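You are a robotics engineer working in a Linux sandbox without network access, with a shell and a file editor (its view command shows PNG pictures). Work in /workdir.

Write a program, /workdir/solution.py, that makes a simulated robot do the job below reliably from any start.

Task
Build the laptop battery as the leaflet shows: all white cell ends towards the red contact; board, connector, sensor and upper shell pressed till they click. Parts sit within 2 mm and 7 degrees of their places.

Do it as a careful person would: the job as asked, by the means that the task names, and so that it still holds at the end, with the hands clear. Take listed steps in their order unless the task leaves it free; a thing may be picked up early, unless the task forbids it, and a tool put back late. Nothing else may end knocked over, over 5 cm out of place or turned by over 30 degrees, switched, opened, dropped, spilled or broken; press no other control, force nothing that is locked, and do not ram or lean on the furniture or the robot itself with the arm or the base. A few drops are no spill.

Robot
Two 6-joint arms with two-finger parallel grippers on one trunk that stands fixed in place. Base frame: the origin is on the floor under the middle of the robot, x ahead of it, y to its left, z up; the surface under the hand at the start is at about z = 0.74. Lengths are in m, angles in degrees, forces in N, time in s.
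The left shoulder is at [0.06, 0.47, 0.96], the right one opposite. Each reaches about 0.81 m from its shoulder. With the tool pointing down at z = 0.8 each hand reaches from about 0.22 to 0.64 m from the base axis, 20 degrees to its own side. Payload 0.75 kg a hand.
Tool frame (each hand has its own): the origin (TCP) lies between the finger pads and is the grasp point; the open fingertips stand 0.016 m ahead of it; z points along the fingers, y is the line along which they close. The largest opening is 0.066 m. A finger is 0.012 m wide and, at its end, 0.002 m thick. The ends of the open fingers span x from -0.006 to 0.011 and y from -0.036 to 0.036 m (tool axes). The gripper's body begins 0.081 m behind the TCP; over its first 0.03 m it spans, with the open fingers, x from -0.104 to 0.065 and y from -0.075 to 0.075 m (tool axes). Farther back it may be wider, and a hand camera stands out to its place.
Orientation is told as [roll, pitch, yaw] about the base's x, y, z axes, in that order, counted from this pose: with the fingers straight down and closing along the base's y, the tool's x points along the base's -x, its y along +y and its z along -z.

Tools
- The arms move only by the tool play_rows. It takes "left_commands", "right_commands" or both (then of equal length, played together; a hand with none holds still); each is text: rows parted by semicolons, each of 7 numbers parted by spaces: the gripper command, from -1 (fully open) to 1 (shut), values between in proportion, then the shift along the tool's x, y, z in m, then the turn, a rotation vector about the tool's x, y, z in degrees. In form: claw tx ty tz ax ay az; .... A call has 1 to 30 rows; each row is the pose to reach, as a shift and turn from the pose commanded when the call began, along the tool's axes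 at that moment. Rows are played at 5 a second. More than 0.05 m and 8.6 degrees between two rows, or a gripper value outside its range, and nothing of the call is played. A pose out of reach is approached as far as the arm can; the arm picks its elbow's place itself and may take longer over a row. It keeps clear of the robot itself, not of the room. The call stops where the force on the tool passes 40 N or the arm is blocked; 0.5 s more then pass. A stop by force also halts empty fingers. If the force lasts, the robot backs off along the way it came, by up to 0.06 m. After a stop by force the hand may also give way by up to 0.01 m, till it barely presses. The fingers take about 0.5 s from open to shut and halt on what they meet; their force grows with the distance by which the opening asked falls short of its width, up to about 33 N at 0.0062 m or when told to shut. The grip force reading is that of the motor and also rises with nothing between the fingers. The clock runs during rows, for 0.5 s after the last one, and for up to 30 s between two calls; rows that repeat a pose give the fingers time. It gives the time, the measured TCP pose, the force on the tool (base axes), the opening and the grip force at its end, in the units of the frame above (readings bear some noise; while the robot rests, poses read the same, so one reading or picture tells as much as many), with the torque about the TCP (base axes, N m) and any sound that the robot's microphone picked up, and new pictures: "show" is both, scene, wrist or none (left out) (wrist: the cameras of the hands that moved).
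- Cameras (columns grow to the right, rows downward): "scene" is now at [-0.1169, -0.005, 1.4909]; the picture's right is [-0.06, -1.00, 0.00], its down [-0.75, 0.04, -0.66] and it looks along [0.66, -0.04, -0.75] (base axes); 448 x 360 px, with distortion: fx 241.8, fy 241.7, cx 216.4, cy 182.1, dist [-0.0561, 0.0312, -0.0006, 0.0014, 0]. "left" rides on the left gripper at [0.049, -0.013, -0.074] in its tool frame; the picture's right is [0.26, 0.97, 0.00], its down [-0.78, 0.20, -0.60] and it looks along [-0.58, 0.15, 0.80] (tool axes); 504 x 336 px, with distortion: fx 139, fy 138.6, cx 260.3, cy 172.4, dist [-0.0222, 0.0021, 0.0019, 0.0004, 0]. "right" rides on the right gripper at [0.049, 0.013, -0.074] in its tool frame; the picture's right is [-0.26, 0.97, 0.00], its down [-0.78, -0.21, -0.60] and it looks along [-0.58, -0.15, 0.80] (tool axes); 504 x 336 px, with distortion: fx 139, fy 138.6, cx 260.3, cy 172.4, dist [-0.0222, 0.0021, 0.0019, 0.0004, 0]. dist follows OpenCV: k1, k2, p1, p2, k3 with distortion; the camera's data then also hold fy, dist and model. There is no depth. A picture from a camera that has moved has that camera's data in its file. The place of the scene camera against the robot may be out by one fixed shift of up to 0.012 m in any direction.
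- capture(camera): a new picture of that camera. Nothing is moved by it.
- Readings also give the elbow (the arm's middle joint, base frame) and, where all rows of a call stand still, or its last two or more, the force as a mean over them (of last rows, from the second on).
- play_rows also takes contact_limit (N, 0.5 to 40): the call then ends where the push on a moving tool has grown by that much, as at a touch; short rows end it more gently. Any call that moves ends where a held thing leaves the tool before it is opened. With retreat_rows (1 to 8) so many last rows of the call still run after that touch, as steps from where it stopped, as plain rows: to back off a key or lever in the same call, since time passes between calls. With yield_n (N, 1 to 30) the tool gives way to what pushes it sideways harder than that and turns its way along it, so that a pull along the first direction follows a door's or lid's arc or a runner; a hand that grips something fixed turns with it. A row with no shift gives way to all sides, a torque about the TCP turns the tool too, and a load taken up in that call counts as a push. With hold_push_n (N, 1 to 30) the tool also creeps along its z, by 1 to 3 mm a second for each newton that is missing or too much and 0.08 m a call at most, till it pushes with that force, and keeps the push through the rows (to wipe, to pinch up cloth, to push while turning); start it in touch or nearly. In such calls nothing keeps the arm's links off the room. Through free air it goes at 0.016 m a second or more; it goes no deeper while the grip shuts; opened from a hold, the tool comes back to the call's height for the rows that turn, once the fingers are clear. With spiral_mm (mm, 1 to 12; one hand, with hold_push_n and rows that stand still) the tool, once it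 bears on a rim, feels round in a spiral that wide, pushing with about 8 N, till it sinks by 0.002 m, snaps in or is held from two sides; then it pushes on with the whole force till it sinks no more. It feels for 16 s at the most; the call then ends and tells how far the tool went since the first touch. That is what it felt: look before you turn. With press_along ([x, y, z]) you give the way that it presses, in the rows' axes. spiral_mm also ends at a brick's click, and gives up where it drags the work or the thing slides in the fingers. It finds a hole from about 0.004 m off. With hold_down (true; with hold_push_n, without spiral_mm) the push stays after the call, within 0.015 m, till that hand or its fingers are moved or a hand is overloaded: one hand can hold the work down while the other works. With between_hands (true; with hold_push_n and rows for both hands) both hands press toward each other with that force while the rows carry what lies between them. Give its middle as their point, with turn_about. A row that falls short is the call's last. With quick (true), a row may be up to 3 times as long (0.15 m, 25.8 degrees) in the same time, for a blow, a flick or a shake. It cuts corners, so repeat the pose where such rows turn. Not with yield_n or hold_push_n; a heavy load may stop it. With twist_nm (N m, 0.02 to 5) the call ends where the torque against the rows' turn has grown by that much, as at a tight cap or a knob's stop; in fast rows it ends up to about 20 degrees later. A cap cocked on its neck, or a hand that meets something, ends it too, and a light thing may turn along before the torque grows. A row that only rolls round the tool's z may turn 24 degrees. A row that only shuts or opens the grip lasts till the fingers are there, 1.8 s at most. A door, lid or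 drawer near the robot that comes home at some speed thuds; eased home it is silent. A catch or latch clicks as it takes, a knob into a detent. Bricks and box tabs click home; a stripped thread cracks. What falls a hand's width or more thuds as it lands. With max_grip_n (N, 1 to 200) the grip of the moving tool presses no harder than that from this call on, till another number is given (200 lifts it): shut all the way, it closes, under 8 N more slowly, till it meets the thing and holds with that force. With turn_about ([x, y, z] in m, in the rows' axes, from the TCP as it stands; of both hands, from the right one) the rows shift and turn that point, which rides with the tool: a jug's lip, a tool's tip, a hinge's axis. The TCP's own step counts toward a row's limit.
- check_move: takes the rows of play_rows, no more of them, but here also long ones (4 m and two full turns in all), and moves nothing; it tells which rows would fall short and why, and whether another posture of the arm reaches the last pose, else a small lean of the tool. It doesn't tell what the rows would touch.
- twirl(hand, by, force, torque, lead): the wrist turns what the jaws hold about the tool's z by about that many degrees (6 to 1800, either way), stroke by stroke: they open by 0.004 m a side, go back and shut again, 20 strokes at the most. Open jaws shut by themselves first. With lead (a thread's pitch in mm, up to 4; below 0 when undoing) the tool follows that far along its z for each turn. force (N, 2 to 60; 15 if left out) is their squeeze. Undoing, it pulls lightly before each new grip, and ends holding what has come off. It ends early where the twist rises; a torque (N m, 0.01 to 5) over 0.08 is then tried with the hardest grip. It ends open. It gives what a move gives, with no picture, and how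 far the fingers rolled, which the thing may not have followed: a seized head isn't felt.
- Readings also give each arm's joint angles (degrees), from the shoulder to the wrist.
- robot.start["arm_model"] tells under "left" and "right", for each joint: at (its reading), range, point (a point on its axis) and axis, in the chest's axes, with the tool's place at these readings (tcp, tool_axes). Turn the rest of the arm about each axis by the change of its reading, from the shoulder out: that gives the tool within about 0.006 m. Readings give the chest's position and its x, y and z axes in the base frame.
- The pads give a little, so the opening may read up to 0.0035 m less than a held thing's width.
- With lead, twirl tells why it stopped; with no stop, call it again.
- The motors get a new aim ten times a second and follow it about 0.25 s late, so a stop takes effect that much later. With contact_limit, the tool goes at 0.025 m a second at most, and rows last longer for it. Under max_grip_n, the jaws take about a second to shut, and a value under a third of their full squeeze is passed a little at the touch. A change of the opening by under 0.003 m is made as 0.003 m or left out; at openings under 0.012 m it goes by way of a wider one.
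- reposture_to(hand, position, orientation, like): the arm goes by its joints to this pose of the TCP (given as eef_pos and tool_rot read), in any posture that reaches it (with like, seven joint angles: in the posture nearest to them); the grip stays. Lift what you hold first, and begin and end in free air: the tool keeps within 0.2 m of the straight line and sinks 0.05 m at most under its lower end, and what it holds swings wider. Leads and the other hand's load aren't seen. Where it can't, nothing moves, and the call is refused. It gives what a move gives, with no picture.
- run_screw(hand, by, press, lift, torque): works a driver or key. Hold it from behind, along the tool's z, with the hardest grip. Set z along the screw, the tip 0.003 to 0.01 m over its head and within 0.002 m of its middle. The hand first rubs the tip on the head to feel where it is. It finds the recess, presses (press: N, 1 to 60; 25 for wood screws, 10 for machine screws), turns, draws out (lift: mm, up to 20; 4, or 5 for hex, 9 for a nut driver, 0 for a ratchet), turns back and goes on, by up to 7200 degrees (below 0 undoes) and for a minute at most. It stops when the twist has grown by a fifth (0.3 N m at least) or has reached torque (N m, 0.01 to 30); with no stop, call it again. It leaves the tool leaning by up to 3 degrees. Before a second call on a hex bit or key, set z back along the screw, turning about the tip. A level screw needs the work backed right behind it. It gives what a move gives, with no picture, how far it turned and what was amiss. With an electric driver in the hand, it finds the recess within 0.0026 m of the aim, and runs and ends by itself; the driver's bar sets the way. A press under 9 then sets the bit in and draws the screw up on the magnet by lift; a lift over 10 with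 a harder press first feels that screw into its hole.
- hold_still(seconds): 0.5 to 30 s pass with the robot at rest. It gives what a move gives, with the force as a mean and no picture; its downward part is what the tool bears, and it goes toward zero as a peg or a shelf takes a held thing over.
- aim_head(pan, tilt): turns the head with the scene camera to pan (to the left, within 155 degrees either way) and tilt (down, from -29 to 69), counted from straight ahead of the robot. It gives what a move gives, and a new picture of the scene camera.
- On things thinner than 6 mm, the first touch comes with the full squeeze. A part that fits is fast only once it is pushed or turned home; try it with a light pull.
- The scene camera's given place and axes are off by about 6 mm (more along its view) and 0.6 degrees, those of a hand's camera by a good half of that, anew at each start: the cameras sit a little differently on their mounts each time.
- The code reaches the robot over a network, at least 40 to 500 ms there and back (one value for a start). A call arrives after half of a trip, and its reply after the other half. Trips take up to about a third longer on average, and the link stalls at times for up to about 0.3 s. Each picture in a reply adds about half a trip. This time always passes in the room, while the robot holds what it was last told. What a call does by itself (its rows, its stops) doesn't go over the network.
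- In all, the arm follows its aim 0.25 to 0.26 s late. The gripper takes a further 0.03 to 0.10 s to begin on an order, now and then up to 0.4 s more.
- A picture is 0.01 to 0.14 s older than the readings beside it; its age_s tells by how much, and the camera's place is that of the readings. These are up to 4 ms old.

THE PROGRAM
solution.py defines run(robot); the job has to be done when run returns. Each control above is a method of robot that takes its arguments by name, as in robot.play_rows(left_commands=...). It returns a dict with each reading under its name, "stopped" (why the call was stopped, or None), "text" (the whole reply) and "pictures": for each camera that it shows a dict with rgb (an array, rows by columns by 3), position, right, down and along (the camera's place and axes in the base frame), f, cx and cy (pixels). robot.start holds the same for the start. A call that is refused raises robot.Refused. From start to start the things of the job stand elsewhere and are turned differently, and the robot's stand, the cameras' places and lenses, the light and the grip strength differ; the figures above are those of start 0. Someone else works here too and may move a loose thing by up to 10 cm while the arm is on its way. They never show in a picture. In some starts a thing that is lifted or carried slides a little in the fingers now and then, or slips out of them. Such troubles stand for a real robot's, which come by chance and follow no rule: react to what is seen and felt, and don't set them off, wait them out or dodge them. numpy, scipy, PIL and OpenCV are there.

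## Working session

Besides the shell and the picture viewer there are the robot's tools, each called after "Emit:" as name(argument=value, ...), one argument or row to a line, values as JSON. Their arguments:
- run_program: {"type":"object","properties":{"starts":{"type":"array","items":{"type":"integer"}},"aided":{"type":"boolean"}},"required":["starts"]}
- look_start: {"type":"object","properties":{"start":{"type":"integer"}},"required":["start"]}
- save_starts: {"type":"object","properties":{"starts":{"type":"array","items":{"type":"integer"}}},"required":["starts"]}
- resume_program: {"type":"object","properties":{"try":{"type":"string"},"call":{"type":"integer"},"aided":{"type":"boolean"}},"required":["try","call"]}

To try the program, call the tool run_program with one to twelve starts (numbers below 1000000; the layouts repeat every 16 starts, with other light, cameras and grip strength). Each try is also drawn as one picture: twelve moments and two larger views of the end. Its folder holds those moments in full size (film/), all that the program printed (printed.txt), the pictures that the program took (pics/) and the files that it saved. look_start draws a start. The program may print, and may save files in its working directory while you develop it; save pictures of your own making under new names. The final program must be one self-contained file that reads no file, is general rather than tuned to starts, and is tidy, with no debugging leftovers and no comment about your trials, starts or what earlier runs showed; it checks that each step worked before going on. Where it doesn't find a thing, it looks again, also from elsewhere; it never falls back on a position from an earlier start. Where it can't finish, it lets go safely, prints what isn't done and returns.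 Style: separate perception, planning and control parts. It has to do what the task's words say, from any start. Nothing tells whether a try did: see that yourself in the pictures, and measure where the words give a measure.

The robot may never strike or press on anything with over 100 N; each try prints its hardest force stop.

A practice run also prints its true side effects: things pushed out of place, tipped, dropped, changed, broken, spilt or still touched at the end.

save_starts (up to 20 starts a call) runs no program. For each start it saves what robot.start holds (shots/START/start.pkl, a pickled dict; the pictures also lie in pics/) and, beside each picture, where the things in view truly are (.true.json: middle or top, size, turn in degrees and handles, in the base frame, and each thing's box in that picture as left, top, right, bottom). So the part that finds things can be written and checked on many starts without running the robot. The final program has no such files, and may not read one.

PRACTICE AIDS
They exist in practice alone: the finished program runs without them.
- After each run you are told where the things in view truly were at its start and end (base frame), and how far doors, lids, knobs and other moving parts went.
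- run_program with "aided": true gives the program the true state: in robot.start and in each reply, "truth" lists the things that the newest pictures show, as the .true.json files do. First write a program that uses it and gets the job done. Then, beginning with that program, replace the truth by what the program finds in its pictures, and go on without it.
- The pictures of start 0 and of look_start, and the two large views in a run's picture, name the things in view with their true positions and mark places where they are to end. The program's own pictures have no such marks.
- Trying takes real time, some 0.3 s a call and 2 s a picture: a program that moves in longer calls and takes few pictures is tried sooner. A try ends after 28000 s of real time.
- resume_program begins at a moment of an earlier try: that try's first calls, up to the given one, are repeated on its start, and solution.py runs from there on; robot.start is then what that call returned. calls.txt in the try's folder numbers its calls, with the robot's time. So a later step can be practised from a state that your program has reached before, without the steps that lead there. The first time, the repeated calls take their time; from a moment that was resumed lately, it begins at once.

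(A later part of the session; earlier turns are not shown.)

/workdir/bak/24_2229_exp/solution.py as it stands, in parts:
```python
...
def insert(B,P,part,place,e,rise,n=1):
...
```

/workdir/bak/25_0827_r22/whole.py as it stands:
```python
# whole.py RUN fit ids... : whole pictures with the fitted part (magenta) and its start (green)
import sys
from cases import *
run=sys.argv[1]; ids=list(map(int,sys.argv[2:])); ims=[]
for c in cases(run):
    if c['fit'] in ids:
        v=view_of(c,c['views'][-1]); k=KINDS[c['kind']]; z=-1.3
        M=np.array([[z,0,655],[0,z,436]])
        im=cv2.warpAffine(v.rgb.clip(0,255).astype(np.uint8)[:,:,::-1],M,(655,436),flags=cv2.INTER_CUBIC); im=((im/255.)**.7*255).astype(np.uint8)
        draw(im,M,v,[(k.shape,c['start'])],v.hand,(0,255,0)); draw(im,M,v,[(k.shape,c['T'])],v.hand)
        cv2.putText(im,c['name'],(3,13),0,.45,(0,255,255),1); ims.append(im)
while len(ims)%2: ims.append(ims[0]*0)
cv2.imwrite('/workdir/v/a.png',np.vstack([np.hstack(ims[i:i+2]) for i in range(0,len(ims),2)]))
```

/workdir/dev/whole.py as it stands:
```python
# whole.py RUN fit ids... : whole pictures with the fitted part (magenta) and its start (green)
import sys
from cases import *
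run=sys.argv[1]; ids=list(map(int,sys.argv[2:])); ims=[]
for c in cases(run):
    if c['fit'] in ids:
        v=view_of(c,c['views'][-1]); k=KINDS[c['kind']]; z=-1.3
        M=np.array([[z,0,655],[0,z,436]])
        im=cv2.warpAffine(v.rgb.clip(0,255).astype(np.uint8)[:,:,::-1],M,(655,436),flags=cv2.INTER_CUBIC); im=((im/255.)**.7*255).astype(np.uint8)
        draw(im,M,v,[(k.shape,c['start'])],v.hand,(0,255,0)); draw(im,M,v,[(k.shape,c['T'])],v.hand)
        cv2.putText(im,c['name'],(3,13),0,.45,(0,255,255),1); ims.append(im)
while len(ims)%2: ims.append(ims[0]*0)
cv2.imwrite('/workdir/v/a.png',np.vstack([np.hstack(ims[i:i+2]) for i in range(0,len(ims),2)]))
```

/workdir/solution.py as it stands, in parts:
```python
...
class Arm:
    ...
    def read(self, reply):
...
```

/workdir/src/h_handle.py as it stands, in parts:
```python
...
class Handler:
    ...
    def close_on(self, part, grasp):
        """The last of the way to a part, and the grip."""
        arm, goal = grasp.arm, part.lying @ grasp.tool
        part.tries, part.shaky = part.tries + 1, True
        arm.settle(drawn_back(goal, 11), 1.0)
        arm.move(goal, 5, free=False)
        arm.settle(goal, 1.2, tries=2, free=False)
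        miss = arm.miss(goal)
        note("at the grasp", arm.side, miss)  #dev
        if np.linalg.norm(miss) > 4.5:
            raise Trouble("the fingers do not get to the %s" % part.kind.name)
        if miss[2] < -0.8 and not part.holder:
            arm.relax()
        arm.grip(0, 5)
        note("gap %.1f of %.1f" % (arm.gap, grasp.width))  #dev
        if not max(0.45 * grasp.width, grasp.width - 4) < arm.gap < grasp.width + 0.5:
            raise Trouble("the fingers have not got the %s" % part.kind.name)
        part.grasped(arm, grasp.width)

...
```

```bash
cd /workdir && cat src/f_plan.py | sed -n '/^class Planner/,/def entry/p'; sed -n '/^class Clutter/,$p' src/d_detect.py;  grep -n "def clutter" -A32 src/d_detect.py; dev/py dev/whole.py 022_start130 205 209 215 71
```

```text
class Planner:
    """Plans within what the bench knows."""

    REGRASP, FEW = 2.0, 14

    def __init__(self, bench, arms):
        self.bench, self.arms, self.tried = bench, arms, []

    @staticmethod
    def closeness(tools, poses, way):
        """For a stack of tool poses: from 0 for each that is far from some poses to 1 for each that is the same."""
        return sum(np.exp(-np.linalg.norm((tools - T)[..., :3, :] / (0.6, 0.6, 0.6, way), axis=(-2, -1))) for T in poses)

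    def stand_cost(self, arm, tools, openings, but=None, spare=1.0):
        """What it costs to have the tool at a stack of poses; infinite where it cannot be.
        Plans for later keep something to spare, so that a closer look does not upset them."""
        cost, able = np.full(tools.shape[:-2], np.inf), tools[..., 2, 2] < -0.6 - 0.06 * spare
        margin = np.zeros(able.shape)
        margin[able] = np.minimum(arm.calibration.margin(tools[able]),
                                  arm.calibration.margin(drawn_back(tools[able], 35)) + 1)
        able &= margin > 2.5 * spare
        if able.any():
            solids, chosen = self.bench.solids(but), tools[able]
            tips, body = apply(chosen, finger_cloud(np.broadcast_to(openings, able.shape)[able])), apply(chosen, BODY_POINTS)
            beside = clearance(tips, solids)
            over = np.minimum(clearance(body, solids), body[..., 2].min(1) - TABLE_Z)
            cramped = self.bench.clutter.cost(tips, body) if self.bench.clutter else 0
            cost[able] = np.where((tips[..., 2].min(1) > TABLE_Z - 5 + 2 * spare) & (beside > spare - 0.8) & (over > 6 * spare),
                                  2 / (1 + beside.clip(0)) ** 2 + 8 / over.clip(3) + 4 / margin[able].clip(2)
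                                  + 3 * (1 + chosen[:, 2, 2]) + cramped + 10 * self.closeness(chosen, arm.mishaps, 60),
                                  np.inf)
        return cost

    def pick_costs(self, arm, part, but=None):
        """For each symmetry and grasp. A grasp like one that has been tried in vain costs more, and
        so does one with a finger higher than the other: a cell would roll out under it."""
        grasps = GRASPS[part.kind]
        tools = part.lying @ grasps.spun
        return (self.stand_cost(arm, tools, spread_for(grasps.widths), but or part) + grasps.costs
                + 2 * self.closeness(tools, self.tried, 20) + 50 * np.abs(tools[..., 2, 1]) ** 3)

    def place_costs(self, arm, part, place, tools, widths, spare=1.0):
        """For each end that may lead, each symmetry and each of the tool poses."""
        kind, costs = part.kind, []
        tools = np.where((widths < 2 * kind.half[0] + 1)[:, None, None], kind.alike[:, None] @ tools, np.eye(4))
        entries = [Entry(kind, self.bench.seat(place), end) for end in (1, -1)]
        openings = loosened(kind, widths) + 4 * spare * (kind is CELL)
        home = self.stand_cost(arm, entries[0].last @ tools, openings, part, spare)
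        for entry in entries:
            costs.append(np.full(home.shape, np.inf))
            able = np.isfinite(home)
            leading = entry.pose(entry.deep, 1, 1.5) @ tools[able]
            costs[-1][able] = 0.6 * home[able] + 3 * self.closeness(leading, self.tried, 20) + 0.4 * self.stand_cost(
                arm, leading, np.broadcast_to(widths, able.shape)[able], part, spare)
        return np.array(costs)

    def entry(self, part, place):
class Clutter:
    """Maps of how high other things may stand on the table, of how much of it is bare, and of the rests.
    Posts, which stand alone and are easily tipped, are told from the others."""

    STEP = 6.0
    XS, YS = np.arange(200, 800, STEP), np.arange(-600, 600, STEP)

    def __init__(self, heights, bare, rests):
        _, labels, stats, _ = cv2.connectedComponentsWithStats(np.uint8(heights > 0), connectivity=4)
        alone = stats[labels, cv2.CC_STAT_AREA] < 80
        self.posts, self.others = self.sloped(heights * alone), self.sloped(heights * ~alone)
        self.room = cv2.distanceTransform(np.uint8(bare & ~rests), cv2.DIST_L2, 3) * self.STEP
        self.ground = TABLE_Z + REST_HEIGHT * cv2.blur(np.float32(rests), (3, 3))

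    def sloped(self, heights):
        heights = cv2.dilate(heights, np.ones((3, 3)))
        for _ in range(12):
            heights = np.maximum(heights, cv2.dilate(heights, np.ones((3, 3))) - 2 * self.STEP)
        return heights

    def at(self, image, points):
        cells = np.rint((points[..., :2] - (self.XS[0], self.YS[0])) / self.STEP).astype(int)
        return image[cells[..., 0].clip(0, len(self.XS) - 1), cells[..., 1].clip(0, len(self.YS) - 1)]

    def depth(self, points):
        """How deep each set of points reaches into what may stand there; posts count most."""
        posts, others = (np.where(heights > 0, TABLE_Z + heights - points[..., 2], 0).max(-1).clip(0)
                         for heights in (self.at(self.posts, points), self.at(self.others, points)))
        return posts + 0.3 * others

    def cost(self, tips, body):
        """For a stack of hands: what it costs to have the fingertips in a rest and the body in other things."""
        sunk = (self.at(self.ground, tips) - tips[..., 2].clip(TABLE_Z)).max(-1).clip(0)
        return 0.35 * sunk ** 2 + 0.3 * self.depth(body)
212:    def clutter(self, parts):
213-        """What else is on the table. Space is free over bare table and where pictures look through
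214-        it at bare table. That makes thin things too low, and wide ones that hide nothing too high."""
215-        plain = [(np.abs(seen - tones(TABLE_TONE)) < (0.09, 0.09, 0.2)).all(-1) * free
216-                 for seen, free in zip(self.tones, self.open)]
217-        pink = [np.float32(nearness(seen, PINK) > 0.3) * free for seen, free in zip(self.tones, self.open)]
218-        bare = list(map(np.maximum, plain, pink))
219-
220-        def share(images, height):
221-            points = level(Clutter.XS, Clutter.YS, TABLE_Z + height)
222-            shown, seen = (sum(map(sample, self.views, each, itertools.repeat(points))) for each in (images, self.open))
223-            return shown / (seen + 0.1)
224-
225-        known = np.any([shape.clearance(apply(inv(T), level(Clutter.XS, Clutter.YS, T[2, 3]))) < 18
226-                        for shape, T in parts], 0)
227-        low = share(bare, 3) > 0.35
228-        standing, heights = ~low & ~known & (np.cumsum(low, 0) > 2), np.zeros(low.shape, np.float32)
229-        flat = cv2.erode(np.uint8(standing & (np.cumsum(low[::-1], 0)[::-1] > 12)), np.ones((15, 15)))
230-        flat = cv2.dilate(flat, np.ones((25, 25))) > 0
231-        for height in range(10, 130, 8):
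232-            points = level(Clutter.XS, Clutter.YS, TABLE_Z + height)
233-            through = [cv2.erode(sample(view, image, points), np.ones((3, 3))) for view, image in zip(self.views, bare)]
234-            standing &= cv2.erode(share(bare, height), np.ones((3, 3))) < 0.35
235-            heights[standing & (np.max(through, 0) < 0.9)] = 1.2 * height + 10
236-            standing &= ~flat
237-        rests = cv2.morphologyEx(np.uint8(share(pink, REST_HEIGHT) > 0.4), cv2.MORPH_CLOSE, np.ones((9, 9))) > 0
238-        return Clutter(heights, known | (share(plain, 3) > 0.45), rests)
239-
240-
241-class Clutter:
242-    """Maps of how high other things may stand on the table, of how much of it is bare, and of the rests.
243-    Posts, which stand alone and are easily tipped, are told from the others."""
244-
```

View /workdir/v/a.png

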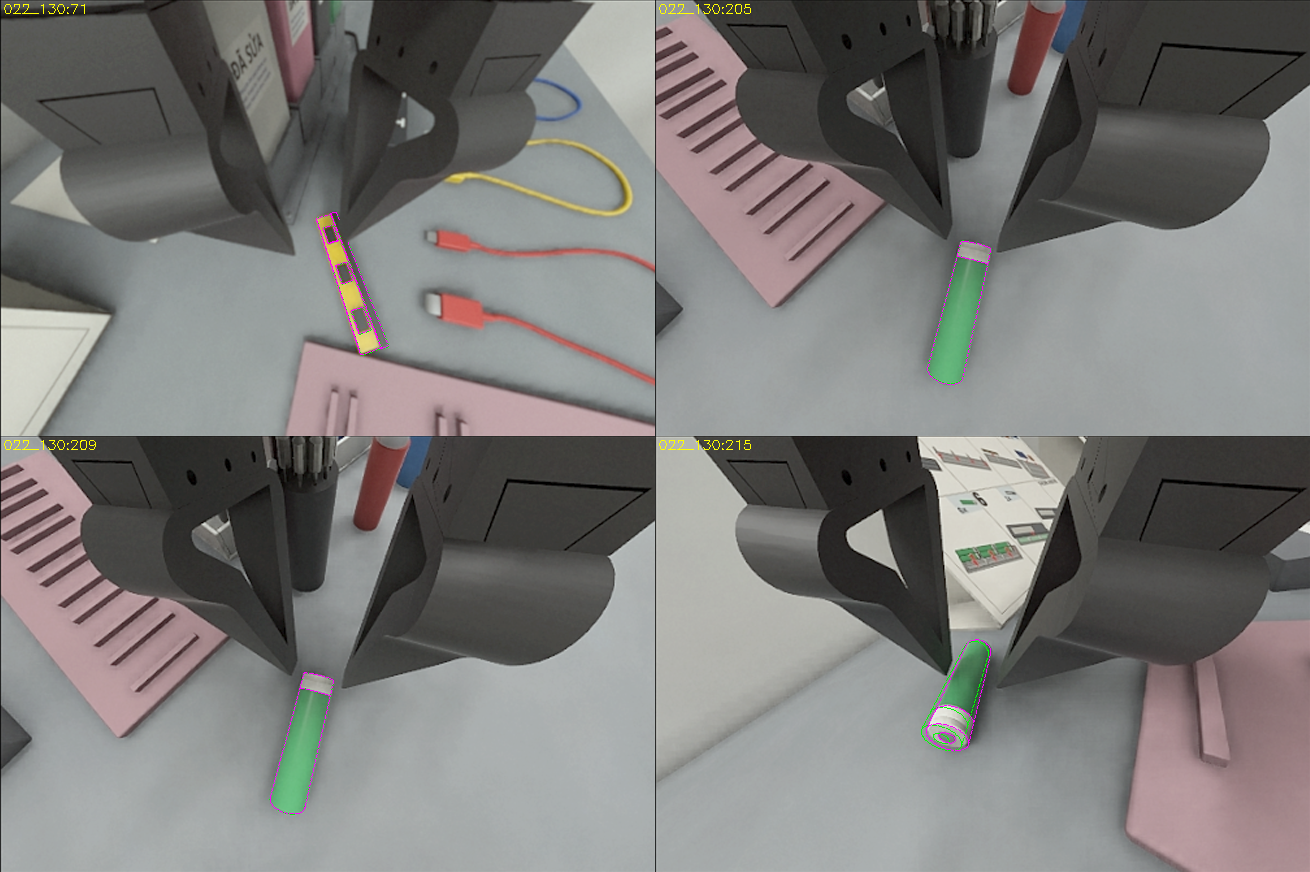

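View /workdir/runs/022_start130/film.png

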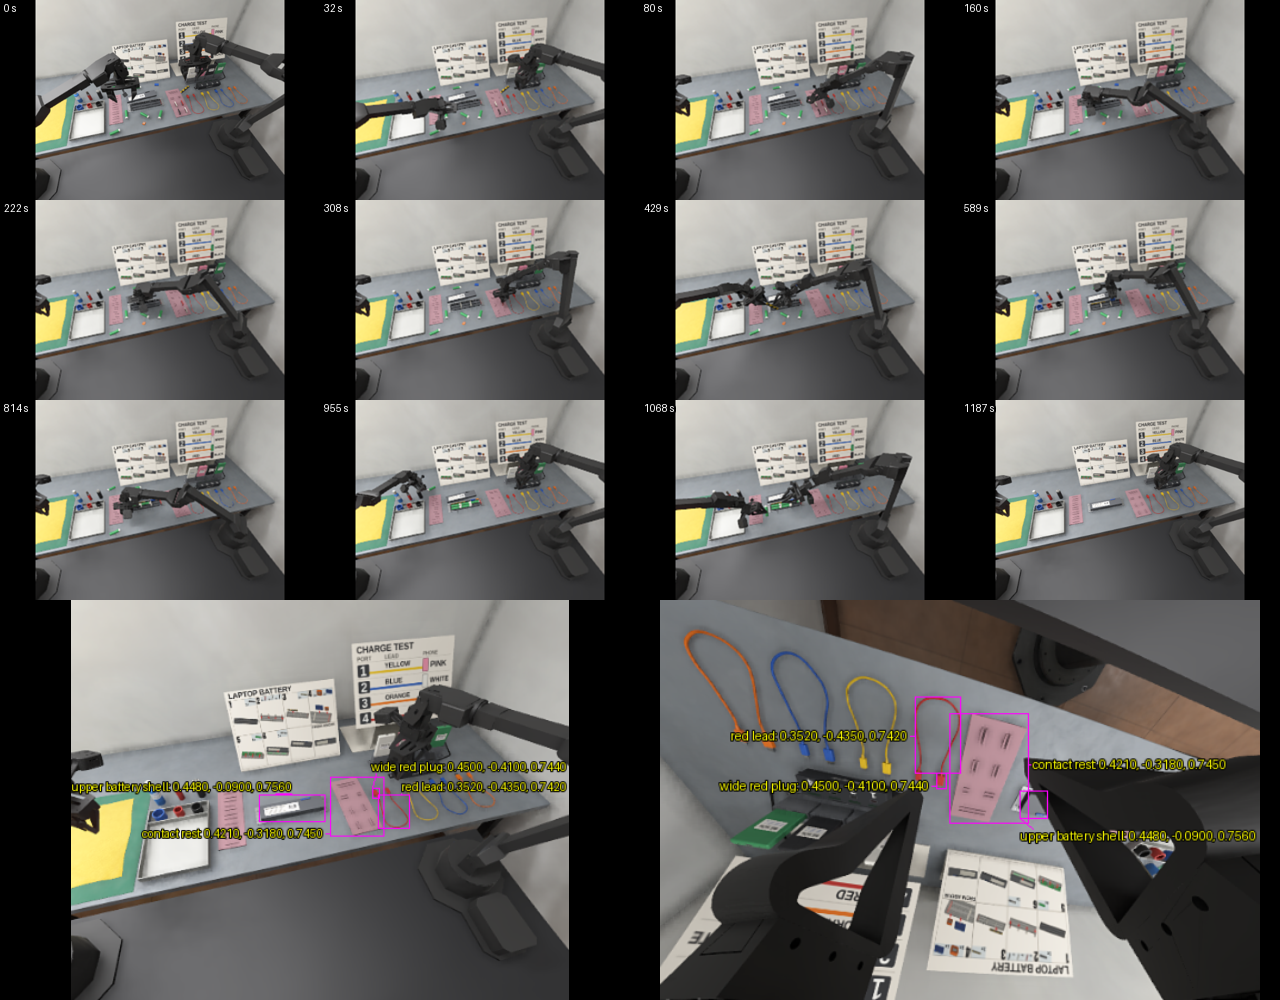

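```bash
cd /workdir && python3 - <<'E'
import sys; sys.path.insert(0,'dev'); from ed import *
sub('h_handle.py','''        if np.linalg.norm(miss) > 4.5:
            raise''','''        if np.linalg.norm(miss) > 4.5:
            arm.mishaps += [goal] if np.linalg.norm(miss) > 8 and not part.holder else []
            raise''')
E
dev/save r23; dev/build && python3 -c "import ast;ast.parse(open('solution.py').read())" && python3 -m pyflakes solution.py 2>/dev/null | head
```

```text
(no output)
```

Emit:
run_program(
  starts=[129,132,155,118,119,120,124,125,126,127,128,146],
  aided=true,
)

```text
start 129: the program ran to its end; ended at 1357 s after 598 calls; force stops 0; side effects: none; picture: runs/023_start129/film.png
truly, at the start (base frame, m): minus contact middle [0.383, -0.114, 0.755], turned -97.0 degrees; bridge contact middle [0.378, -0.162, 0.755], turned -97.0 degrees; bridge contact middle [0.449, -0.122, 0.755], turned -97.0 degrees; plus contact middle [0.443, -0.169, 0.755], turned -97.0 degrees; battery cell middle [0.362, 0.009, 0.749], turned -24.0 degrees; battery cell middle [0.348, 0.262, 0.755], turned -88.0 degrees; battery cell middle [0.652, 0.174, 0.749], turned -104.0 degrees; battery cell middle [0.342, 0.123, 0.749], turned 15.0 degrees; battery cell middle [0.28, 0.186, 0.749], turned -87.0 degrees; battery cell middle [0.3, 0.281, 0.749], turned 85.0 degrees; control board middle [0.592, -0.121, 0.749], turned -30.0 degrees; connector middle [0.3, -0.188, 0.743], turned -46.0 degrees; heat sensor middle [0.283, 0.004, 0.743], turned -120.0 degrees; upper battery shell middle [0.563, 0.052, 0.747], turned -93.0 degrees; lower battery shell middle [0.448, 0.06, 0.746], turned -90.0 degrees; cell rest middle [0.449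, 0.256, 0.745], turned -89.0 degrees
truly, at the end (base frame, m): connector middle [0.469, 0.006, 0.754], turned 91.0 degrees; upper battery shell middle [0.448, 0.06, 0.756], turned -90.0 degrees; yellow lead middle [0.352, -0.405, 0.742]; red lead middle [0.352, -0.285, 0.742]; wide yellow plug middle [0.45, -0.38, 0.744], turned -90.0 degrees; white tray middle [0.418, 0.45, 0.757], turned -90.0 degrees; slim yellow plug middle [0.45, -0.43, 0.744], turned -90.0 degrees; slim red plug middle [0.45, -0.31, 0.744], turned -90.0 degrees; blue lead middle [0.352, -0.525, 0.742]; wide blue plug middle [0.45, -0.5, 0.744], turned -90.0 degrees; wide red plug middle [0.45, -0.26, 0.744], turned -90.0 degrees; cell rest middle [0.449, 0.256, 0.745], turned -89.0 degrees; slim blue plug middle [0.45, -0.55, 0.744], turned -90.0 degrees; white phone middle [0.603, -0.342, 0.816], turned -90.0 degrees; pink phone middle [0.603, -0.424, 0.816], turned -90.0 degrees; black phone middle [0.603, -0.506, 0.816], turned -90.0 degrees
The battery is built.

start 132: the program ran to its end; ended at 1101 s after 538 calls; force stops 0; side effects: none; picture: runs/023_start132/film.png
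truly, at the start (base frame, m): minus contact middle [0.382, -0.047, 0.755], turned -88.0 degrees; bridge contact middle [0.384, -0.095, 0.755], turned -88.0 degrees; bridge contact middle [0.448, -0.045, 0.755], turned -88.0 degrees; plus contact middle [0.45, -0.093, 0.755], turned -88.0 degrees; battery cell middle [0.61, 0.256, 0.749], turned 149.0 degrees; battery cell middle [0.278, 0.34, 0.749], turned 63.0 degrees; battery cell middle [0.358, 0.288, 0.749], turned -180.0 degrees; battery cell middle [0.595, 0.343, 0.749], turned 56.0 degrees; battery cell middle [0.583, 0.048, 0.749], turned -107.0 degrees; battery cell middle [0.605, 0.174, 0.749], turned 164.0 degrees; control board middle [0.501, -0.174, 0.743], turned 22.0 degrees; connector middle [0.396, 0.191, 0.743], turned -84.0 degrees; heat sensor middle [0.452, -0.016, 0.749], turned 162.0 degrees; upper battery shell middle [0.316, 0.14, 0.747], turned 78.0 degrees; red lead middle [0.352, -0.185, 0.742]; cell rest middle [0.448, 0.37, 0.745], turned -90.0 degrees
truly, at the end (base frame, m): connector middle [0.469, 0.105, 0.754], turned 91.0 degrees; upper battery shell middle [0.448, 0.16, 0.756], turned -90.0 degrees; blue lead middle [0.352, -0.425, 0.742]; yellow lead middle [0.352, -0.305, 0.742]; cell rest middle [0.448, 0.37, 0.745], turned -90.0 degrees; wide blue plug middle [0.45, -0.4, 0.744], turned -90.0 degrees; slim yellow plug middle [0.45, -0.33, 0.744], turned -90.0 degrees; slim blue plug middle [0.45, -0.45, 0.744], turned -90.0 degrees; wide yellow plug middle [0.45, -0.28, 0.744], turned -90.0 degrees; red lead middle [0.352, -0.185, 0.742]; white tray middle [0.418, 0.55, 0.757], turned -90.0 degrees; slim red plug middle [0.45, -0.21, 0.744], turned -90.0 degrees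; black phone middle [0.603, -0.406, 0.816], turned -90.0 degrees; pink phone middle [0.603, -0.324, 0.816], turned -90.0 degrees; lower battery shell middle [0.448, 0.16, 0.746], turned -90.0 degrees; green phone middle [0.603, -0.488, 0.816], turned -90.0 degrees
The battery is built.

start 155: the program ran to its end; ended at 1455 s after 723 calls; force stops 3, the hardest at 40 N; side effects: kit swabs tipped; kit swabs was pushed out of place; picture: runs/023_start155/film.png
truly, at the start (base frame, m): minus contact middle [0.405, -0.115, 0.755], turned -98.0 degrees; bridge contact middle [0.399, -0.162, 0.755], turned -98.0 degrees; bridge contact middle [0.471, -0.124, 0.755], turned -98.0 degrees; plus contact middle [0.464, -0.171, 0.755], turned -98.0 degrees; battery cell middle [0.355, 0.105, 0.749], turned 2.0 degrees; battery cell middle [0.644, 0.218, 0.752], turned 153.0 degrees; battery cell middle [0.437, 0.101, 0.749], turned -84.0 degrees; battery cell middle [0.331, 0.295, 0.749], turned 178.0 degrees; battery cell middle [0.4, -0.01, 0.749], turned 124.0 degrees; battery cell middle [0.71, 0.329, 0.749], turned 96.0 degrees; control board middle [0.645, -0.131, 0.747], turned -139.0 degrees; connector middle [0.423, 0.174, 0.743], turned 65.0 degrees; heat sensor middle [0.355, -0.279, 0.743], turned -1.0 degrees; upper battery shell middle [0.592, 0.062, 0.747], turned -92.0 degrees; red lead middle [0.402, -0.285, 0.742]; contact rest middle [0.493, -0.151, 0.745], turned -98.0 degrees
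truly, at the end (base frame, m): connector middle [0.519, 0.006, 0.754], turned 90.0 degrees; upper battery shell middle [0.498, 0.06, 0.756], turned -90.0 degrees; yellow lead middle [0.402, -0.405, 0.742]; red lead middle [0.403, -0.285, 0.742]; white tray middle [0.468, 0.45, 0.757], turned -90.0 degrees; blue lead middle [0.402, -0.525, 0.742]; wide yellow plug middle [0.5, -0.38, 0.744], turned -90.0 degrees; slim yellow plug middle [0.5, -0.43, 0.744], turned -90.0 degrees; slim red plug middle [0.5, -0.31, 0.744], turned -90.0 degrees; cell rest middle [0.498, 0.27, 0.745], turned -90.0 degrees; wide red plug middle [0.502, -0.26, 0.744], turned -91.0 degrees; wide blue plug middle [0.5, -0.5, 0.744], turned -90.0 degrees; slim blue plug middle [0.5, -0.55, 0.744], turned -90.0 degrees; contact rest middle [0.493, -0.152, 0.745], turned -97.0 degrees; white phone middle [0.653, -0.342, 0.816], turned -90.0 degrees; pink phone middle [0.653, -0.424, 0.816], turned -90.0 degrees
The battery is built.

start 118: the program ran to its end; ended at 827 s after 308 calls; force stops 0; side effects: pack contact2 is still touched; picture: runs/023_start118/film.png
truly, at the start (base frame, m): minus contact middle [0.352, -0.071, 0.755], turned -92.0 degrees; bridge contact middle [0.35, -0.119, 0.755], turned -92.0 degrees; bridge contact middle [0.417, -0.073, 0.755], turned -92.0 degrees; plus contact middle [0.416, -0.121, 0.755], turned -92.0 degrees; battery cell middle [0.312, 0.343, 0.749], turned 102.0 degrees; battery cell middle [0.483, 0.254, 0.749], turned -6.0 degrees; battery cell middle [0.433, 0.329, 0.755], turned 92.0 degrees; battery cell middle [0.623, 0.329, 0.749], turned -92.0 degrees; battery cell middle [0.304, 0.116, 0.749], turned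 -51.0 degrees; battery cell middle [0.379, 0.125, 0.749], turned 114.0 degrees; control board middle [0.334, 0.032, 0.743], turned -33.0 degrees; connector middle [0.571, 0.247, 0.743], turned -17.0 degrees; heat sensor middle [0.502, -0.187, 0.743], turned 65.0 degrees; upper battery shell middle [0.549, 0.103, 0.747], turned -88.0 degrees; contact rest middle [0.443, -0.098, 0.745], turned -92.0 degrees; red lead middle [0.352, -0.235, 0.742]
truly, at the end (base frame, m): minus contact middle [0.444, 0.215, 0.751], turned 90.0 degrees; bridge contact middle [0.285, 0.006, 0.742], turned 115.0 degrees; bridge contact middle [0.28, -0.041, 1.042], turned -145.0 degrees; plus contact middle [0.414, -0.108, 0.755], turned -97.0 degrees; battery cell middle [0.312, 0.343, 0.749], turned 102.0 degrees; battery cell middle [0.483, 0.254, 0.749], turned -6.0 degrees; battery cell middle [0.433, 0.329, 0.755], turned 92.0 degrees; battery cell middle [0.623, 0.329, 0.749], turned -92.0 degrees; battery cell middle [0.304, 0.116, 0.749], turned -51.0 degrees; battery cell middle [0.379, 0.125, 0.749], turned 114.0 degrees; control board middle [0.334, 0.032, 0.743], turned -33.0 degrees; connector middle [0.571, 0.247, 0.743], turned -17.0 degrees; heat sensor middle [0.502, -0.187, 0.743], turned 65.0 degrees; upper battery shell middle [0.549, 0.103, 0.747], turned -88.0 degrees; cell rest middle [0.453, 0.33, 0.745], turned -88.0 degrees; white tray middle [0.418, 0.5, 0.757], turned -90.0 degrees
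Stopped: the bridge contact could not be fitted.
Not done: bridge contact, bridge contact, plus contact, control board, connector, heat sensor, battery cell, battery cell, battery cell, battery cell, battery cell, battery cell, upper battery shell.

start 119: the program ran to its end; ended at 1181 s after 558 calls; force stops 0; side effects: none; picture: runs/023_start119/film.png
truly, at the start (base frame, m): minus contact middle [0.301, -0.192, 0.755], turned -93.0 degrees; bridge contact middle [0.299, -0.24, 0.755], turned -93.0 degrees; bridge contact middle [0.367, -0.195, 0.755], turned -93.0 degrees; plus contact middle [0.365, -0.243, 0.755], turned -93.0 degrees; battery cell middle [0.332, 0.126, 0.749], turned -13.0 degrees; battery cell middle [0.355, 0.073, 0.749], turned -16.0 degrees; battery cell middle [0.428, 0.22, 0.755], turned 90.0 degrees; battery cell middle [0.46, 0.151, 0.749], turned 4.0 degrees; battery cell middle [0.298, 0.246, 0.752], turned 156.0 degrees; battery cell middle [0.626, 0.199, 0.749], turned 137.0 degrees; control board middle [0.331, -0.064, 0.743], turned 95.0 degrees; connector middle [0.597, -0.254, 0.743], turned -139.0 degrees; upper battery shell middle [0.603, -0.014, 0.747], turned -89.0 degrees; contact rest middle [0.392, -0.22, 0.745], turned -93.0 degrees; red lead middle [0.352, -0.335, 0.742]; wide red plug middle [0.45, -0.31, 0.744], turned -90.0 degrees
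truly, at the end (base frame, m): minus contact middle [0.443, 0.115, 0.751], turned 90.0 degrees; bridge contact middle [0.443, -0.026, 0.751], turned 90.0 degrees; bridge contact middle [0.443, 0.045, 0.751], turned -90.0 degrees; plus contact middle [0.443, -0.096, 0.751], turned -90.0 degrees; battery cell middle [0.454, -0.061, 0.751], turned -90.0 degrees; battery cell middle [0.455, 0.08, 0.751], turned -90.0 degrees; battery cell middle [0.454, 0.01, 0.751], turned -90.0 degrees; battery cell middle [0.432, -0.06, 0.751], turned -90.0 degrees; battery cell middle [0.432, 0.08, 0.751], turned -90.0 degrees; battery cell middle [0.433, 0.01, 0.751], turned -90.0 degrees; control board middle [0.469, 0.061, 0.751], turned 90.0 degrees; connector middle [0.469, -0.045, 0.754], turned 89.0 degrees; heat sensor middle [0.469, -0.081, 0.751], turned 91.0 degrees; upper battery shell middle [0.448, 0.01, 0.756], turned -90.0 degrees; red lead middle [0.352, -0.335, 0.742]; yellow lead middle [0.352, -0.455, 0.742]
The battery is built.

start 120: the program ran to its end; ended at 1272 s after 627 calls; force stops 0; side effects: none; picture: runs/023_start120/film.png
truly, at the start (base frame, m): minus contact middle [0.424, -0.252, 0.755], turned -87.0 degrees; bridge contact middle [0.426, -0.299, 0.755], turned -87.0 degrees; bridge contact middle [0.49, -0.248, 0.755], turned -87.0 degrees; plus contact middle [0.492, -0.296, 0.755], turned -87.0 degrees; battery cell middle [0.335, 0.21, 0.755], turned 6.0 degrees; battery cell middle [0.311, -0.014, 0.749], turned 157.0 degrees; battery cell middle [0.465, 0.104, 0.749], turned 180.0 degrees; battery cell middle [0.338, 0.115, 0.754], turned 70.0 degrees; battery cell middle [0.287, 0.07, 0.749],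 turned 110.0 degrees; battery cell middle [0.623, 0.219, 0.749], turned 1.0 degrees; control board middle [0.31, -0.278, 0.743], turned 168.0 degrees; connector middle [0.328, -0.145, 0.743], turned -117.0 degrees; heat sensor middle [0.619, -0.172, 0.743], turned -116.0 degrees; upper battery shell middle [0.566, -0.02, 0.747], turned 90.0 degrees; cell rest middle [0.448, 0.17, 0.745], turned -90.0 degrees; wide red plug middle [0.45, -0.36, 0.744], turned -90.0 degrees
truly, at the end (base frame, m): minus contact middle [0.443, 0.065, 0.751], turned 90.0 degrees; bridge contact middle [0.443, -0.005, 0.751], turned 90.0 degrees; bridge contact middle [0.443, -0.075, 0.751], turned 90.0 degrees; battery cell middle [0.432, 0.03, 0.751], turned -90.0 degrees; battery cell middle [0.453, -0.04, 0.751], turned -90.0 degrees; battery cell middle [0.432, -0.04, 0.751], turned -90.0 degrees; battery cell middle [0.454, 0.03, 0.751], turned -90.0 degrees; battery cell middle [0.431, -0.11, 0.751], turned -90.0 degrees; control board middle [0.469, 0.011, 0.751], turned 90.0 degrees; upper battery shell middle [0.447, -0.04, 0.756], turned -90.0 degrees; red lead middle [0.352, -0.385, 0.742]; yellow lead middle [0.352, -0.505, 0.742]; white tray middle [0.418, 0.35, 0.757], turned -90.0 degrees; wide red plug middle [0.45, -0.36, 0.744], turned -90.0 degrees; slim red plug middle [0.45, -0.41, 0.744], turned -90.0 degrees; wide yellow plug middle [0.45, -0.48, 0.744], turned -90.0 degrees
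The battery is built.

start 124: the program ran to its end; ended at 1335 s after 666 calls; force stops 0; side effects: none; picture: runs/023_start124/film.png
truly, at the start (base frame, m): minus contact middle [0.34, -0.241, 0.755], turned -81.0 degrees; bridge contact middle [0.348, -0.289, 0.755], turned -81.0 degrees; bridge contact middle [0.405, -0.231, 0.755], turned -81.0 degrees; plus contact middle [0.413, -0.278, 0.755], turned -81.0 degrees; battery cell middle [0.297, -0.008, 0.749], turned 89.0 degrees; battery cell middle [0.274, 0.142, 0.749], turned -80.0 degrees; battery cell middle [0.329, 0.069, 0.749], turned -151.0 degrees; battery cell middle [0.673, 0.179, 0.749], turned -157.0 degrees; battery cell middle [0.508, 0.17, 0.755], turned -90.0 degrees; battery cell middle [0.453, 0.116, 0.755], turned 118.0 degrees; control board middle [0.359, -0.041, 0.743], turned 111.0 degrees; connector middle [0.342, -0.195, 0.747], turned 46.0 degrees; heat sensor middle [0.596, -0.219, 0.743], turned 26.0 degrees; upper battery shell middle [0.566, -0.026, 0.747], turned -101.0 degrees; contact rest middle [0.435, -0.25, 0.745], turned -81.0 degrees; wide red plug middle [0.45, -0.36, 0.744], turned -90.0 degrees
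truly, at the end (base frame, m): bridge contact middle [0.443, -0.075, 0.751], turned -90.0 degrees; plus contact middle [0.443, -0.145, 0.751], turned -90.0 degrees; battery cell middle [0.454, -0.04, 0.751], turned -90.0 degrees; battery cell middle [0.454, -0.111, 0.751], turned -90.0 degrees; battery cell middle [0.432, -0.11, 0.751], turned -90.0 degrees; battery cell middle [0.432, -0.041, 0.751], turned -89.0 degrees; heat sensor middle [0.469, -0.131, 0.751], turned 89.0 degrees; upper battery shell middle [0.448, -0.04, 0.756], turned -90.0 degrees; red lead middle [0.352, -0.385, 0.742]; white tray middle [0.418, 0.35, 0.757], turned -90.0 degrees; yellow lead middle [0.352, -0.505, 0.742]; wide red plug middle [0.45, -0.36, 0.744], turned -90.0 degrees; slim red plug middle [0.45, -0.41, 0.744], turned -90.0 degrees; wide yellow plug middle [0.45, -0.48, 0.744], turned -90.0 degrees; contact rest middle [0.434, -0.252, 0.745], turned -79.0 degrees; slim yellow plug middle [0.45, -0.53, 0.744], turned -90.0 degrees
The battery is built.

start 125: the program ran to its end; ended at 1240 s after 587 calls; force stops 0; side effects: none; picture: runs/023_start125/film.png
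truly, at the start (base frame, m): minus contact middle [0.392, -0.208, 0.755], turned -102.0 degrees; bridge contact middle [0.382, -0.255, 0.755], turned -102.0 degrees; bridge contact middle [0.456, -0.221, 0.755], turned -102.0 degrees; plus contact middle [0.447, -0.268, 0.755], turned -102.0 degrees; battery cell middle [0.308, 0.223, 0.749], turned -148.0 degrees; battery cell middle [0.409, 0.126, 0.755], turned -28.0 degrees; battery cell middle [0.31, -0.064, 0.749], turned 128.0 degrees; battery cell middle [0.374, -0.003, 0.749], turned 101.0 degrees; battery cell middle [0.585, 0.098, 0.749], turned 179.0 degrees; battery cell middle [0.305, 0.039, 0.749], turned 136.0 degrees; control board middle [0.535, -0.208, 0.749], turned 127.0 degrees; connector middle [0.611, -0.255, 0.748], turned 47.0 degrees; heat sensor middle [0.384, -0.074, 0.743], turned -68.0 degrees; upper battery shell middle [0.563, -0.04, 0.747], turned -90.0 degrees; lower battery shell middle [0.448, -0.04, 0.746], turned -90.0 degrees; cell rest middle [0.448, 0.17, 0.745], turned -90.0 degrees
truly, at the end (base frame, m): minus contact middle [0.443, 0.065, 0.751], turned -90.0 degrees; bridge contact middle [0.443, -0.075, 0.751], turned 90.0 degrees; bridge contact middle [0.443, -0.005, 0.751], turned 90.0 degrees; plus contact middle [0.443, -0.145, 0.751], turned -90.0 degrees; battery cell middle [0.432, -0.039, 0.751], turned -90.0 degrees; battery cell middle [0.431, 0.031, 0.751], turned -90.0 degrees; battery cell middle [0.454, -0.039, 0.751], turned -90.0 degrees; battery cell middle [0.454, -0.11, 0.751], turned -90.0 degrees; battery cell middle [0.454, 0.031, 0.751], turned -90.0 degrees; control board middle [0.469, 0.011, 0.751], turned 90.0 degrees; connector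 middle [0.469, -0.095, 0.755], turned 90.0 degrees; upper battery shell middle [0.448, -0.04, 0.756], turned -90.0 degrees; red lead middle [0.352, -0.385, 0.742]; white tray middle [0.418, 0.351, 0.757], turned -90.0 degrees; yellow lead middle [0.352, -0.505, 0.742]; wide red plug middle [0.45, -0.36, 0.744], turned -90.0 degrees
The battery is built.

start 126: the program ran to its end; ended at 1389 s after 572 calls; force stops 0; side effects: none; picture: runs/023_start126/film.png
truly, at the start (base frame, m): minus contact middle [0.328, -0.088, 0.755], turned -81.0 degrees; bridge contact middle [0.336, -0.135, 0.755], turned -81.0 degrees; bridge contact middle [0.393, -0.077, 0.755], turned -81.0 degrees; plus contact middle [0.401, -0.124, 0.755], turned -81.0 degrees; battery cell middle [0.43, 0.297, 0.755], turned 99.0 degrees; battery cell middle [0.288, 0.329, 0.749], turned 25.0 degrees; battery cell middle [0.32, 0.097, 0.749], turned -83.0 degrees; battery cell middle [0.286, 0.164, 0.749], turned -166.0 degrees; battery cell middle [0.622, 0.315, 0.749], turned 45.0 degrees; battery cell middle [0.361, 0.233, 0.749], turned 80.0 degrees; control board middle [0.507, -0.223, 0.743], turned 29.0 degrees; connector middle [0.374, 0.039, 0.743], turned -47.0 degrees; upper battery shell middle [0.578, 0.119, 0.747], turned -102.0 degrees; lower battery shell middle [0.448, 0.11, 0.746], turned -90.0 degrees; cell rest middle [0.448, 0.32, 0.745], turned -90.0 degrees; contact rest middle [0.423, -0.096, 0.745], turned -81.0 degrees
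truly, at the end (base frame, m): connector middle [0.469, 0.056, 0.754], turned 91.0 degrees; upper battery shell middle [0.448, 0.11, 0.756], turned -90.0 degrees; yellow lead middle [0.352, -0.355, 0.742]; blue lead middle [0.352, -0.475, 0.742]; slim yellow plug middle [0.45, -0.38, 0.744], turned -90.0 degrees; red lead middle [0.352, -0.235, 0.742]; cell rest middle [0.448, 0.32, 0.745], turned -90.0 degrees; wide yellow plug middle [0.45, -0.33, 0.744], turned -90.0 degrees; white tray middle [0.418, 0.5, 0.757], turned -90.0 degrees; wide blue plug middle [0.45, -0.45, 0.744], turned -90.0 degrees; slim red plug middle [0.45, -0.26, 0.744], turned -90.0 degrees; slim blue plug middle [0.45, -0.5, 0.744], turned -90.0 degrees; wide red plug middle [0.45, -0.21, 0.744], turned -90.0 degrees; pink phone middle [0.603, -0.374, 0.816], turned -90.0 degrees; black phone middle [0.603, -0.456, 0.816], turned -90.0 degrees; white phone middle [0.603, -0.292, 0.816], turned -90.0 degrees
The battery is built.

start 127: the program ran to its end; ended at 1919 s after 1040 calls; force stops 0; side effects: none; picture: runs/023_start127/film.png
truly, at the start (base frame, m): minus contact middle [0.338, -0.13, 0.755], turned -88.0 degrees; bridge contact middle [0.34, -0.178, 0.755], turned -88.0 degrees; bridge contact middle [0.404, -0.127, 0.755], turned -88.0 degrees; plus contact middle [0.406, -0.175, 0.755], turned -88.0 degrees; battery cell middle [0.613, 0.223, 0.749], turned -93.0 degrees; battery cell middle [0.348, 0.014, 0.749], turned -37.0 degrees; battery cell middle [0.593, 0.313, 0.749], turned -45.0 degrees; battery cell middle [0.339, 0.125, 0.749], turned -105.0 degrees; battery cell middle [0.451, 0.232, 0.755], turned 39.0 degrees; battery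 cell middle [0.508, 0.284, 0.755], turned 99.0 degrees; control board middle [0.481, -0.281, 0.746], turned -103.0 degrees; connector middle [0.283, -0.025, 0.743], turned 5.0 degrees; heat sensor middle [0.345, -0.061, 0.743], turned 100.0 degrees; upper battery shell middle [0.554, 0.06, 0.747], turned 93.0 degrees; contact rest middle [0.431, -0.15, 0.745], turned -88.0 degrees; lower battery shell middle [0.448, 0.06, 0.746], turned -90.0 degrees
truly, at the end (base frame, m): connector middle [0.469, 0.005, 0.754], turned 90.0 degrees; upper battery shell middle [0.448, 0.06, 0.756], turned -90.0 degrees; yellow lead middle [0.352, -0.405, 0.742]; red lead middle [0.352, -0.285, 0.742]; blue lead middle [0.352, -0.525, 0.742]; white tray middle [0.418, 0.45, 0.757], turned -90.0 degrees; wide yellow plug middle [0.45, -0.38, 0.744], turned -90.0 degrees; cell rest middle [0.409, 0.268, 0.745], turned -81.0 degrees; slim yellow plug middle [0.45, -0.43, 0.744], turned -90.0 degrees; slim red plug middle [0.45, -0.31, 0.744], turned -90.0 degrees; wide blue plug middle [0.45, -0.5, 0.744], turned -90.0 degrees; wide red plug middle [0.45, -0.26, 0.744], turned -90.0 degrees; slim blue plug middle [0.45, -0.55, 0.744], turned -90.0 degrees; white phone middle [0.603, -0.342, 0.816], turned -90.0 degrees; pink phone middle [0.603, -0.424, 0.816], turned -90.0 degrees; contact rest middle [0.432, -0.15, 0.745], turned -87.0 degrees
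The battery is built.

start 128: the program ran to its end; ended at 1255 s after 655 calls; force stops 0; side effects: none; picture: runs/023_start128/film.png
truly, at the start (base frame, m): minus contact middle [0.356, -0.234, 0.755], turned -92.0 degrees; bridge contact middle [0.354, -0.282, 0.755], turned -92.0 degrees; bridge contact middle [0.422, -0.237, 0.755], turned -92.0 degrees; plus contact middle [0.42, -0.285, 0.755], turned -92.0 degrees; battery cell middle [0.295, 0.164, 0.749], turned -115.0 degrees; battery cell middle [0.345, -0.05, 0.749], turned 151.0 degrees; battery cell middle [0.45, 0.186, 0.755], turned 93.0 degrees; battery cell middle [0.659, 0.077, 0.749], turned -94.0 degrees; battery cell middle [0.324, 0.027, 0.749], turned 70.0 degrees; battery cell middle [0.614, 0.176, 0.752], turned -45.0 degrees; control board middle [0.363, -0.311, 0.749], turned -174.0 degrees; connector middle [0.298, -0.125, 0.743], turned -122.0 degrees; heat sensor middle [0.658, -0.179, 0.743], turned 39.0 degrees; upper battery shell middle [0.581, -0.06, 0.747], turned -84.0 degrees; contact rest middle [0.447, -0.262, 0.745], turned -92.0 degrees; wide red plug middle [0.45, -0.36, 0.744], turned -90.0 degrees
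truly, at the end (base frame, m): minus contact middle [0.443, 0.066, 0.751], turned 90.0 degrees; bridge contact middle [0.443, -0.005, 0.751], turned 90.0 degrees; plus contact middle [0.443, -0.145, 0.751], turned -90.0 degrees; battery cell middle [0.431, 0.029, 0.751], turned -90.0 degrees; battery cell middle [0.454, -0.111, 0.751], turned -90.0 degrees; battery cell middle [0.432, -0.04, 0.751], turned -90.0 degrees; battery cell middle [0.454, 0.029, 0.751], turned -90.0 degrees; battery cell middle [0.432, -0.11, 0.751], turned -90.0 degrees; control board middle [0.469, 0.011, 0.751], turned 90.0 degrees; connector middle [0.469, -0.095, 0.754], turned 89.0 degrees; heat sensor middle [0.469, -0.131, 0.751], turned 90.0 degrees; upper battery shell middle [0.447, -0.04, 0.756], turned -90.0 degrees; red lead middle [0.352, -0.385, 0.742]; yellow lead middle [0.352, -0.505, 0.742]; white tray middle [0.418, 0.35, 0.757], turned -90.0 degrees; wide red plug middle [0.45, -0.36, 0.744], turned -90.0 degrees
The battery is built.

start 146: the program ran to its end; ended at 1557 s after 649 calls; force stops 0; side effects: none; picture: runs/023_start146/film.png
truly, at the start (base frame, m): minus contact middle [0.328, -0.295, 0.755], turned -89.0 degrees; bridge contact middle [0.329, -0.343, 0.755], turned -89.0 degrees; bridge contact middle [0.394, -0.294, 0.755], turned -89.0 degrees; plus contact middle [0.395, -0.342, 0.755], turned -89.0 degrees; battery cell middle [0.394, 0.054, 0.749], turned 179.0 degrees; battery cell middle [0.282, 0.135, 0.749], turned -77.0 degrees; battery cell middle [0.361, -0.065, 0.749], turned -135.0 degrees; battery cell middle [0.628, -0.053, 0.749], turned -88.0 degrees; battery cell middle [0.34, -0.167,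 0.749], turned 152.0 degrees; battery cell middle [0.666, 0.144, 0.749], turned 115.0 degrees; control board middle [0.528, -0.418, 0.743], turned 120.0 degrees; connector middle [0.631, -0.214, 0.743], turned -105.0 degrees; heat sensor middle [0.304, -0.048, 0.743], turned 49.0 degrees; upper battery shell middle [0.533, -0.071, 0.747], turned -86.0 degrees; cell rest middle [0.467, 0.124, 0.745], turned -91.0 degrees; lower battery shell middle [0.448, -0.09, 0.746], turned -90.0 degrees
truly, at the end (base frame, m): minus contact middle [0.444, 0.016, 0.751], turned 90.0 degrees; bridge contact middle [0.444, -0.125, 0.751], turned -89.0 degrees; plus contact middle [0.444, -0.196, 0.751], turned -90.0 degrees; battery cell middle [0.454, -0.161, 0.751], turned -90.0 degrees; battery cell middle [0.433, -0.021, 0.751], turned -90.0 degrees; battery cell middle [0.455, -0.09, 0.751], turned -90.0 degrees; battery cell middle [0.651, -0.017, 0.749], turned -76.0 degrees; battery cell middle [0.455, -0.021, 0.751], turned -90.0 degrees; battery cell middle [0.432, -0.091, 0.751], turned -90.0 degrees; control board middle [0.47, -0.039, 0.751], turned 90.0 degrees; upper battery shell middle [0.532, -0.045, 0.747], turned -85.0 degrees; red lead middle [0.352, -0.435, 0.742]; contact rest middle [0.421, -0.317, 0.745], turned -89.0 degrees; white tray middle [0.418, 0.3, 0.757], turned -90.0 degrees; wide red plug middle [0.45, -0.41, 0.744], turned -90.0 degrees; slim red plug middle [0.45, -0.46, 0.744], turned -90.0 degrees
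Stopped: the battery cell could not be fitted.
Not done: battery cell, upper battery shell.
```

```bash
cd /workdir; for s in 129 132 155 118 119 120 124 125 126 127 128 146; do echo "== $s"; grep -E "pop|MEND|STOPPED|TROUBLE|CAME" runs/023_start$s/log.txt | cut -c1-110 | head -24; done; grep -h "felt" runs/023_*/log.txt | awk '{printf "%s/%s/%s ", $5,$9,$11}'
```

```text
== 129
[91 268] TROUBLE the bridge contact is not where it was seen
[423 992] TROUBLE the battery cell is not where it was seen
[435 1022] STOPPED stopped in row 3 (left hand): the held thing left the tool; the commanded pose is now the m
[435 1022] TROUBLE the left arm was stopped
== 132
[107 273] TROUBLE the bridge contact is out of reach
== 155
[310 655] STOPPED stopped in row 2 (right hand): the force on the tool passed its limit at 40 N (the readings 
[310 655] TROUBLE the right arm was stopped
[562 1113] TROUBLE the fingers have not got the battery cell
[572 1129] TROUBLE the fingers have not got the battery cell
[574 1132] TROUBLE the battery cell cannot be picked up
[594 1189] STOPPED stopped in row 6 (left hand): the force on the tool passed its limit at 40 N (the readings 
[594 1189] TROUBLE the left arm was stopped
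[600 1202] STOPPED stopped in row 3 (left hand): the force on the tool passed its limit at 40 N (the readings 
[600 1202] TROUBLE the left arm was stopped
[603 1206] TROUBLE the battery cell cannot be picked up
== 118
[36 147] TROUBLE the minus contact is not where it was seen
[56 210] TROUBLE the fingers do not get to the minus contact
[68 234] TROUBLE the fingers do not get to the minus contact
[85 278] TROUBLE the minus contact is not where it was seen
[120 383] TROUBLE the minus contact is not where it was seen
[149 467] TROUBLE the fingers have not got the minus contact
[161 498] TROUBLE the fingers have not got the minus contact
[221 637] TROUBLE the fingers have not got the bridge contact
[225 648] TROUBLE the bridge contact is not where it was seen
[264 733] TROUBLE the fingers have not got the bridge contact
[292 784] TROUBLE there is no room for the bridge contact
[293 787] TROUBLE there is no room for the bridge contact
[294 789] TROUBLE there is no room for the bridge contact
[295 792] TROUBLE there is no room for the bridge contact
[296 795] TROUBLE there is no room for the bridge contact
[297 797] TROUBLE there is no room for the bridge contact
[298 800] TROUBLE there is no room for the bridge contact
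[299 802] TROUBLE there is no room for the bridge contact
[300 805] TROUBLE there is no room for the bridge contact
[301 808] TROUBLE there is no room for the bridge contact
[302 810] TROUBLE there is no room for the bridge contact
[303 813] TROUBLE there is no room for the bridge contact
[304 815] TROUBLE there is no room for the bridge contact
[305 818] TROUBLE there is no room for the bridge contact
== 119
[296 629] TROUBLE the fingers have not got the heat sensor
[434 904] TROUBLE the fingers have not got the battery cell
[444 927] TROUBLE the fingers have not got the battery cell
[446 930] TROUBLE the battery cell cannot be picked up
== 120
[491 984] STOPPED stopped in row 6 (left hand): the held thing left the tool; the commanded pose is now the me
[491 984] TROUBLE the left arm was stopped
[513 1037] STOPPED stopped in row 6 (left hand): the held thing left the tool; the commanded pose is now the m
[513 1037] TROUBLE the left arm was stopped
== 124
[138 308] TROUBLE the fingers have not got the bridge contact
[367 783] TROUBLE the fingers have not got the heat sensor
[541 1106] STOPPED stopped in row 5 (left hand): the held thing left the tool; the commanded pose is now the m
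[541 1106] TROUBLE the left arm was stopped
== 125
[270 581] TROUBLE the heat sensor is not where it was seen
[521 1076] TROUBLE the upper battery shell is not where it was seen
== 126
[454 1087] STOPPED stopped in row 4 (left hand): the held thing left the tool; the commanded pose is now the m
[454 1087] TROUBLE the left arm was stopped
== 127
[141 334] TROUBLE the bridge contact has slipped out
[686 1230] STOPPED stopped in row 10 (left hand): the held thing left the tool; the commanded pose is now the 
[686 1230] TROUBLE the left arm was stopped
[711 1276] TROUBLE the battery cell is not where it was seen
[769 1383] STOPPED stopped in row 3 (left hand): the held thing left the tool; the commanded pose is now the m
[769 1383] TROUBLE the left arm was stopped
[789 1429] STOPPED stopped in row 5 (left hand): the held thing left the tool; the commanded pose is now the m
[789 1429] TROUBLE the left arm was stopped
[950 1732] SOUND ['heard: pop']
[979 1790] SOUND ['heard: pop']
[1010 1852] SOUND ['heard: pop']
== 128
[215 450] TROUBLE the fingers have not got the connector
[506 963] TROUBLE the fingers do not get to the battery cell
[509 968] TROUBLE the battery cell is not where it was seen
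[564 1079] TROUBLE the fingers do not get to the battery cell
== 146
[265 600] TROUBLE the heat sensor is not where it was seen
[430 966] TROUBLE the fingers have not got the battery cell
[516 1165] TROUBLE the battery cell is out of reach
[554 1280] TROUBLE the battery cell is out of reach
[593 1395] TROUBLE the fingers have not got the battery cell
[605 1419] TROUBLE the fingers have not got the battery cell
[607 1422] TROUBLE the battery cell cannot be picked up
7.5/4.4/-4.4 9.3/-4.3/-3.1 10.6/-3.1/-3.6 6.7/3.9/-2.3 7.7/-2.9/-1.5 8.7/3.3/-3.8 7.0/-0.3/-0.0 6.7/3.2/-4.6 7.9/5.8/-1.7 7.7/-1.5/-3.9 8.7/-0.2/1.3 8.5/4.3/-2.8 10.4/-3.8/-5.0 5.9/2.4/-4.6 7.7/3.9/-3.7 7.2/4.0/-4.8 10.2/4.2/-2.9 7.9/-3.4/-3.5 7.4/-2.8/-3.6 9.2/-2.8/-2.9 8.2/-0.6/-3.5 8.8/4.8/-3.2 8.2/4.0/-3.4 
```

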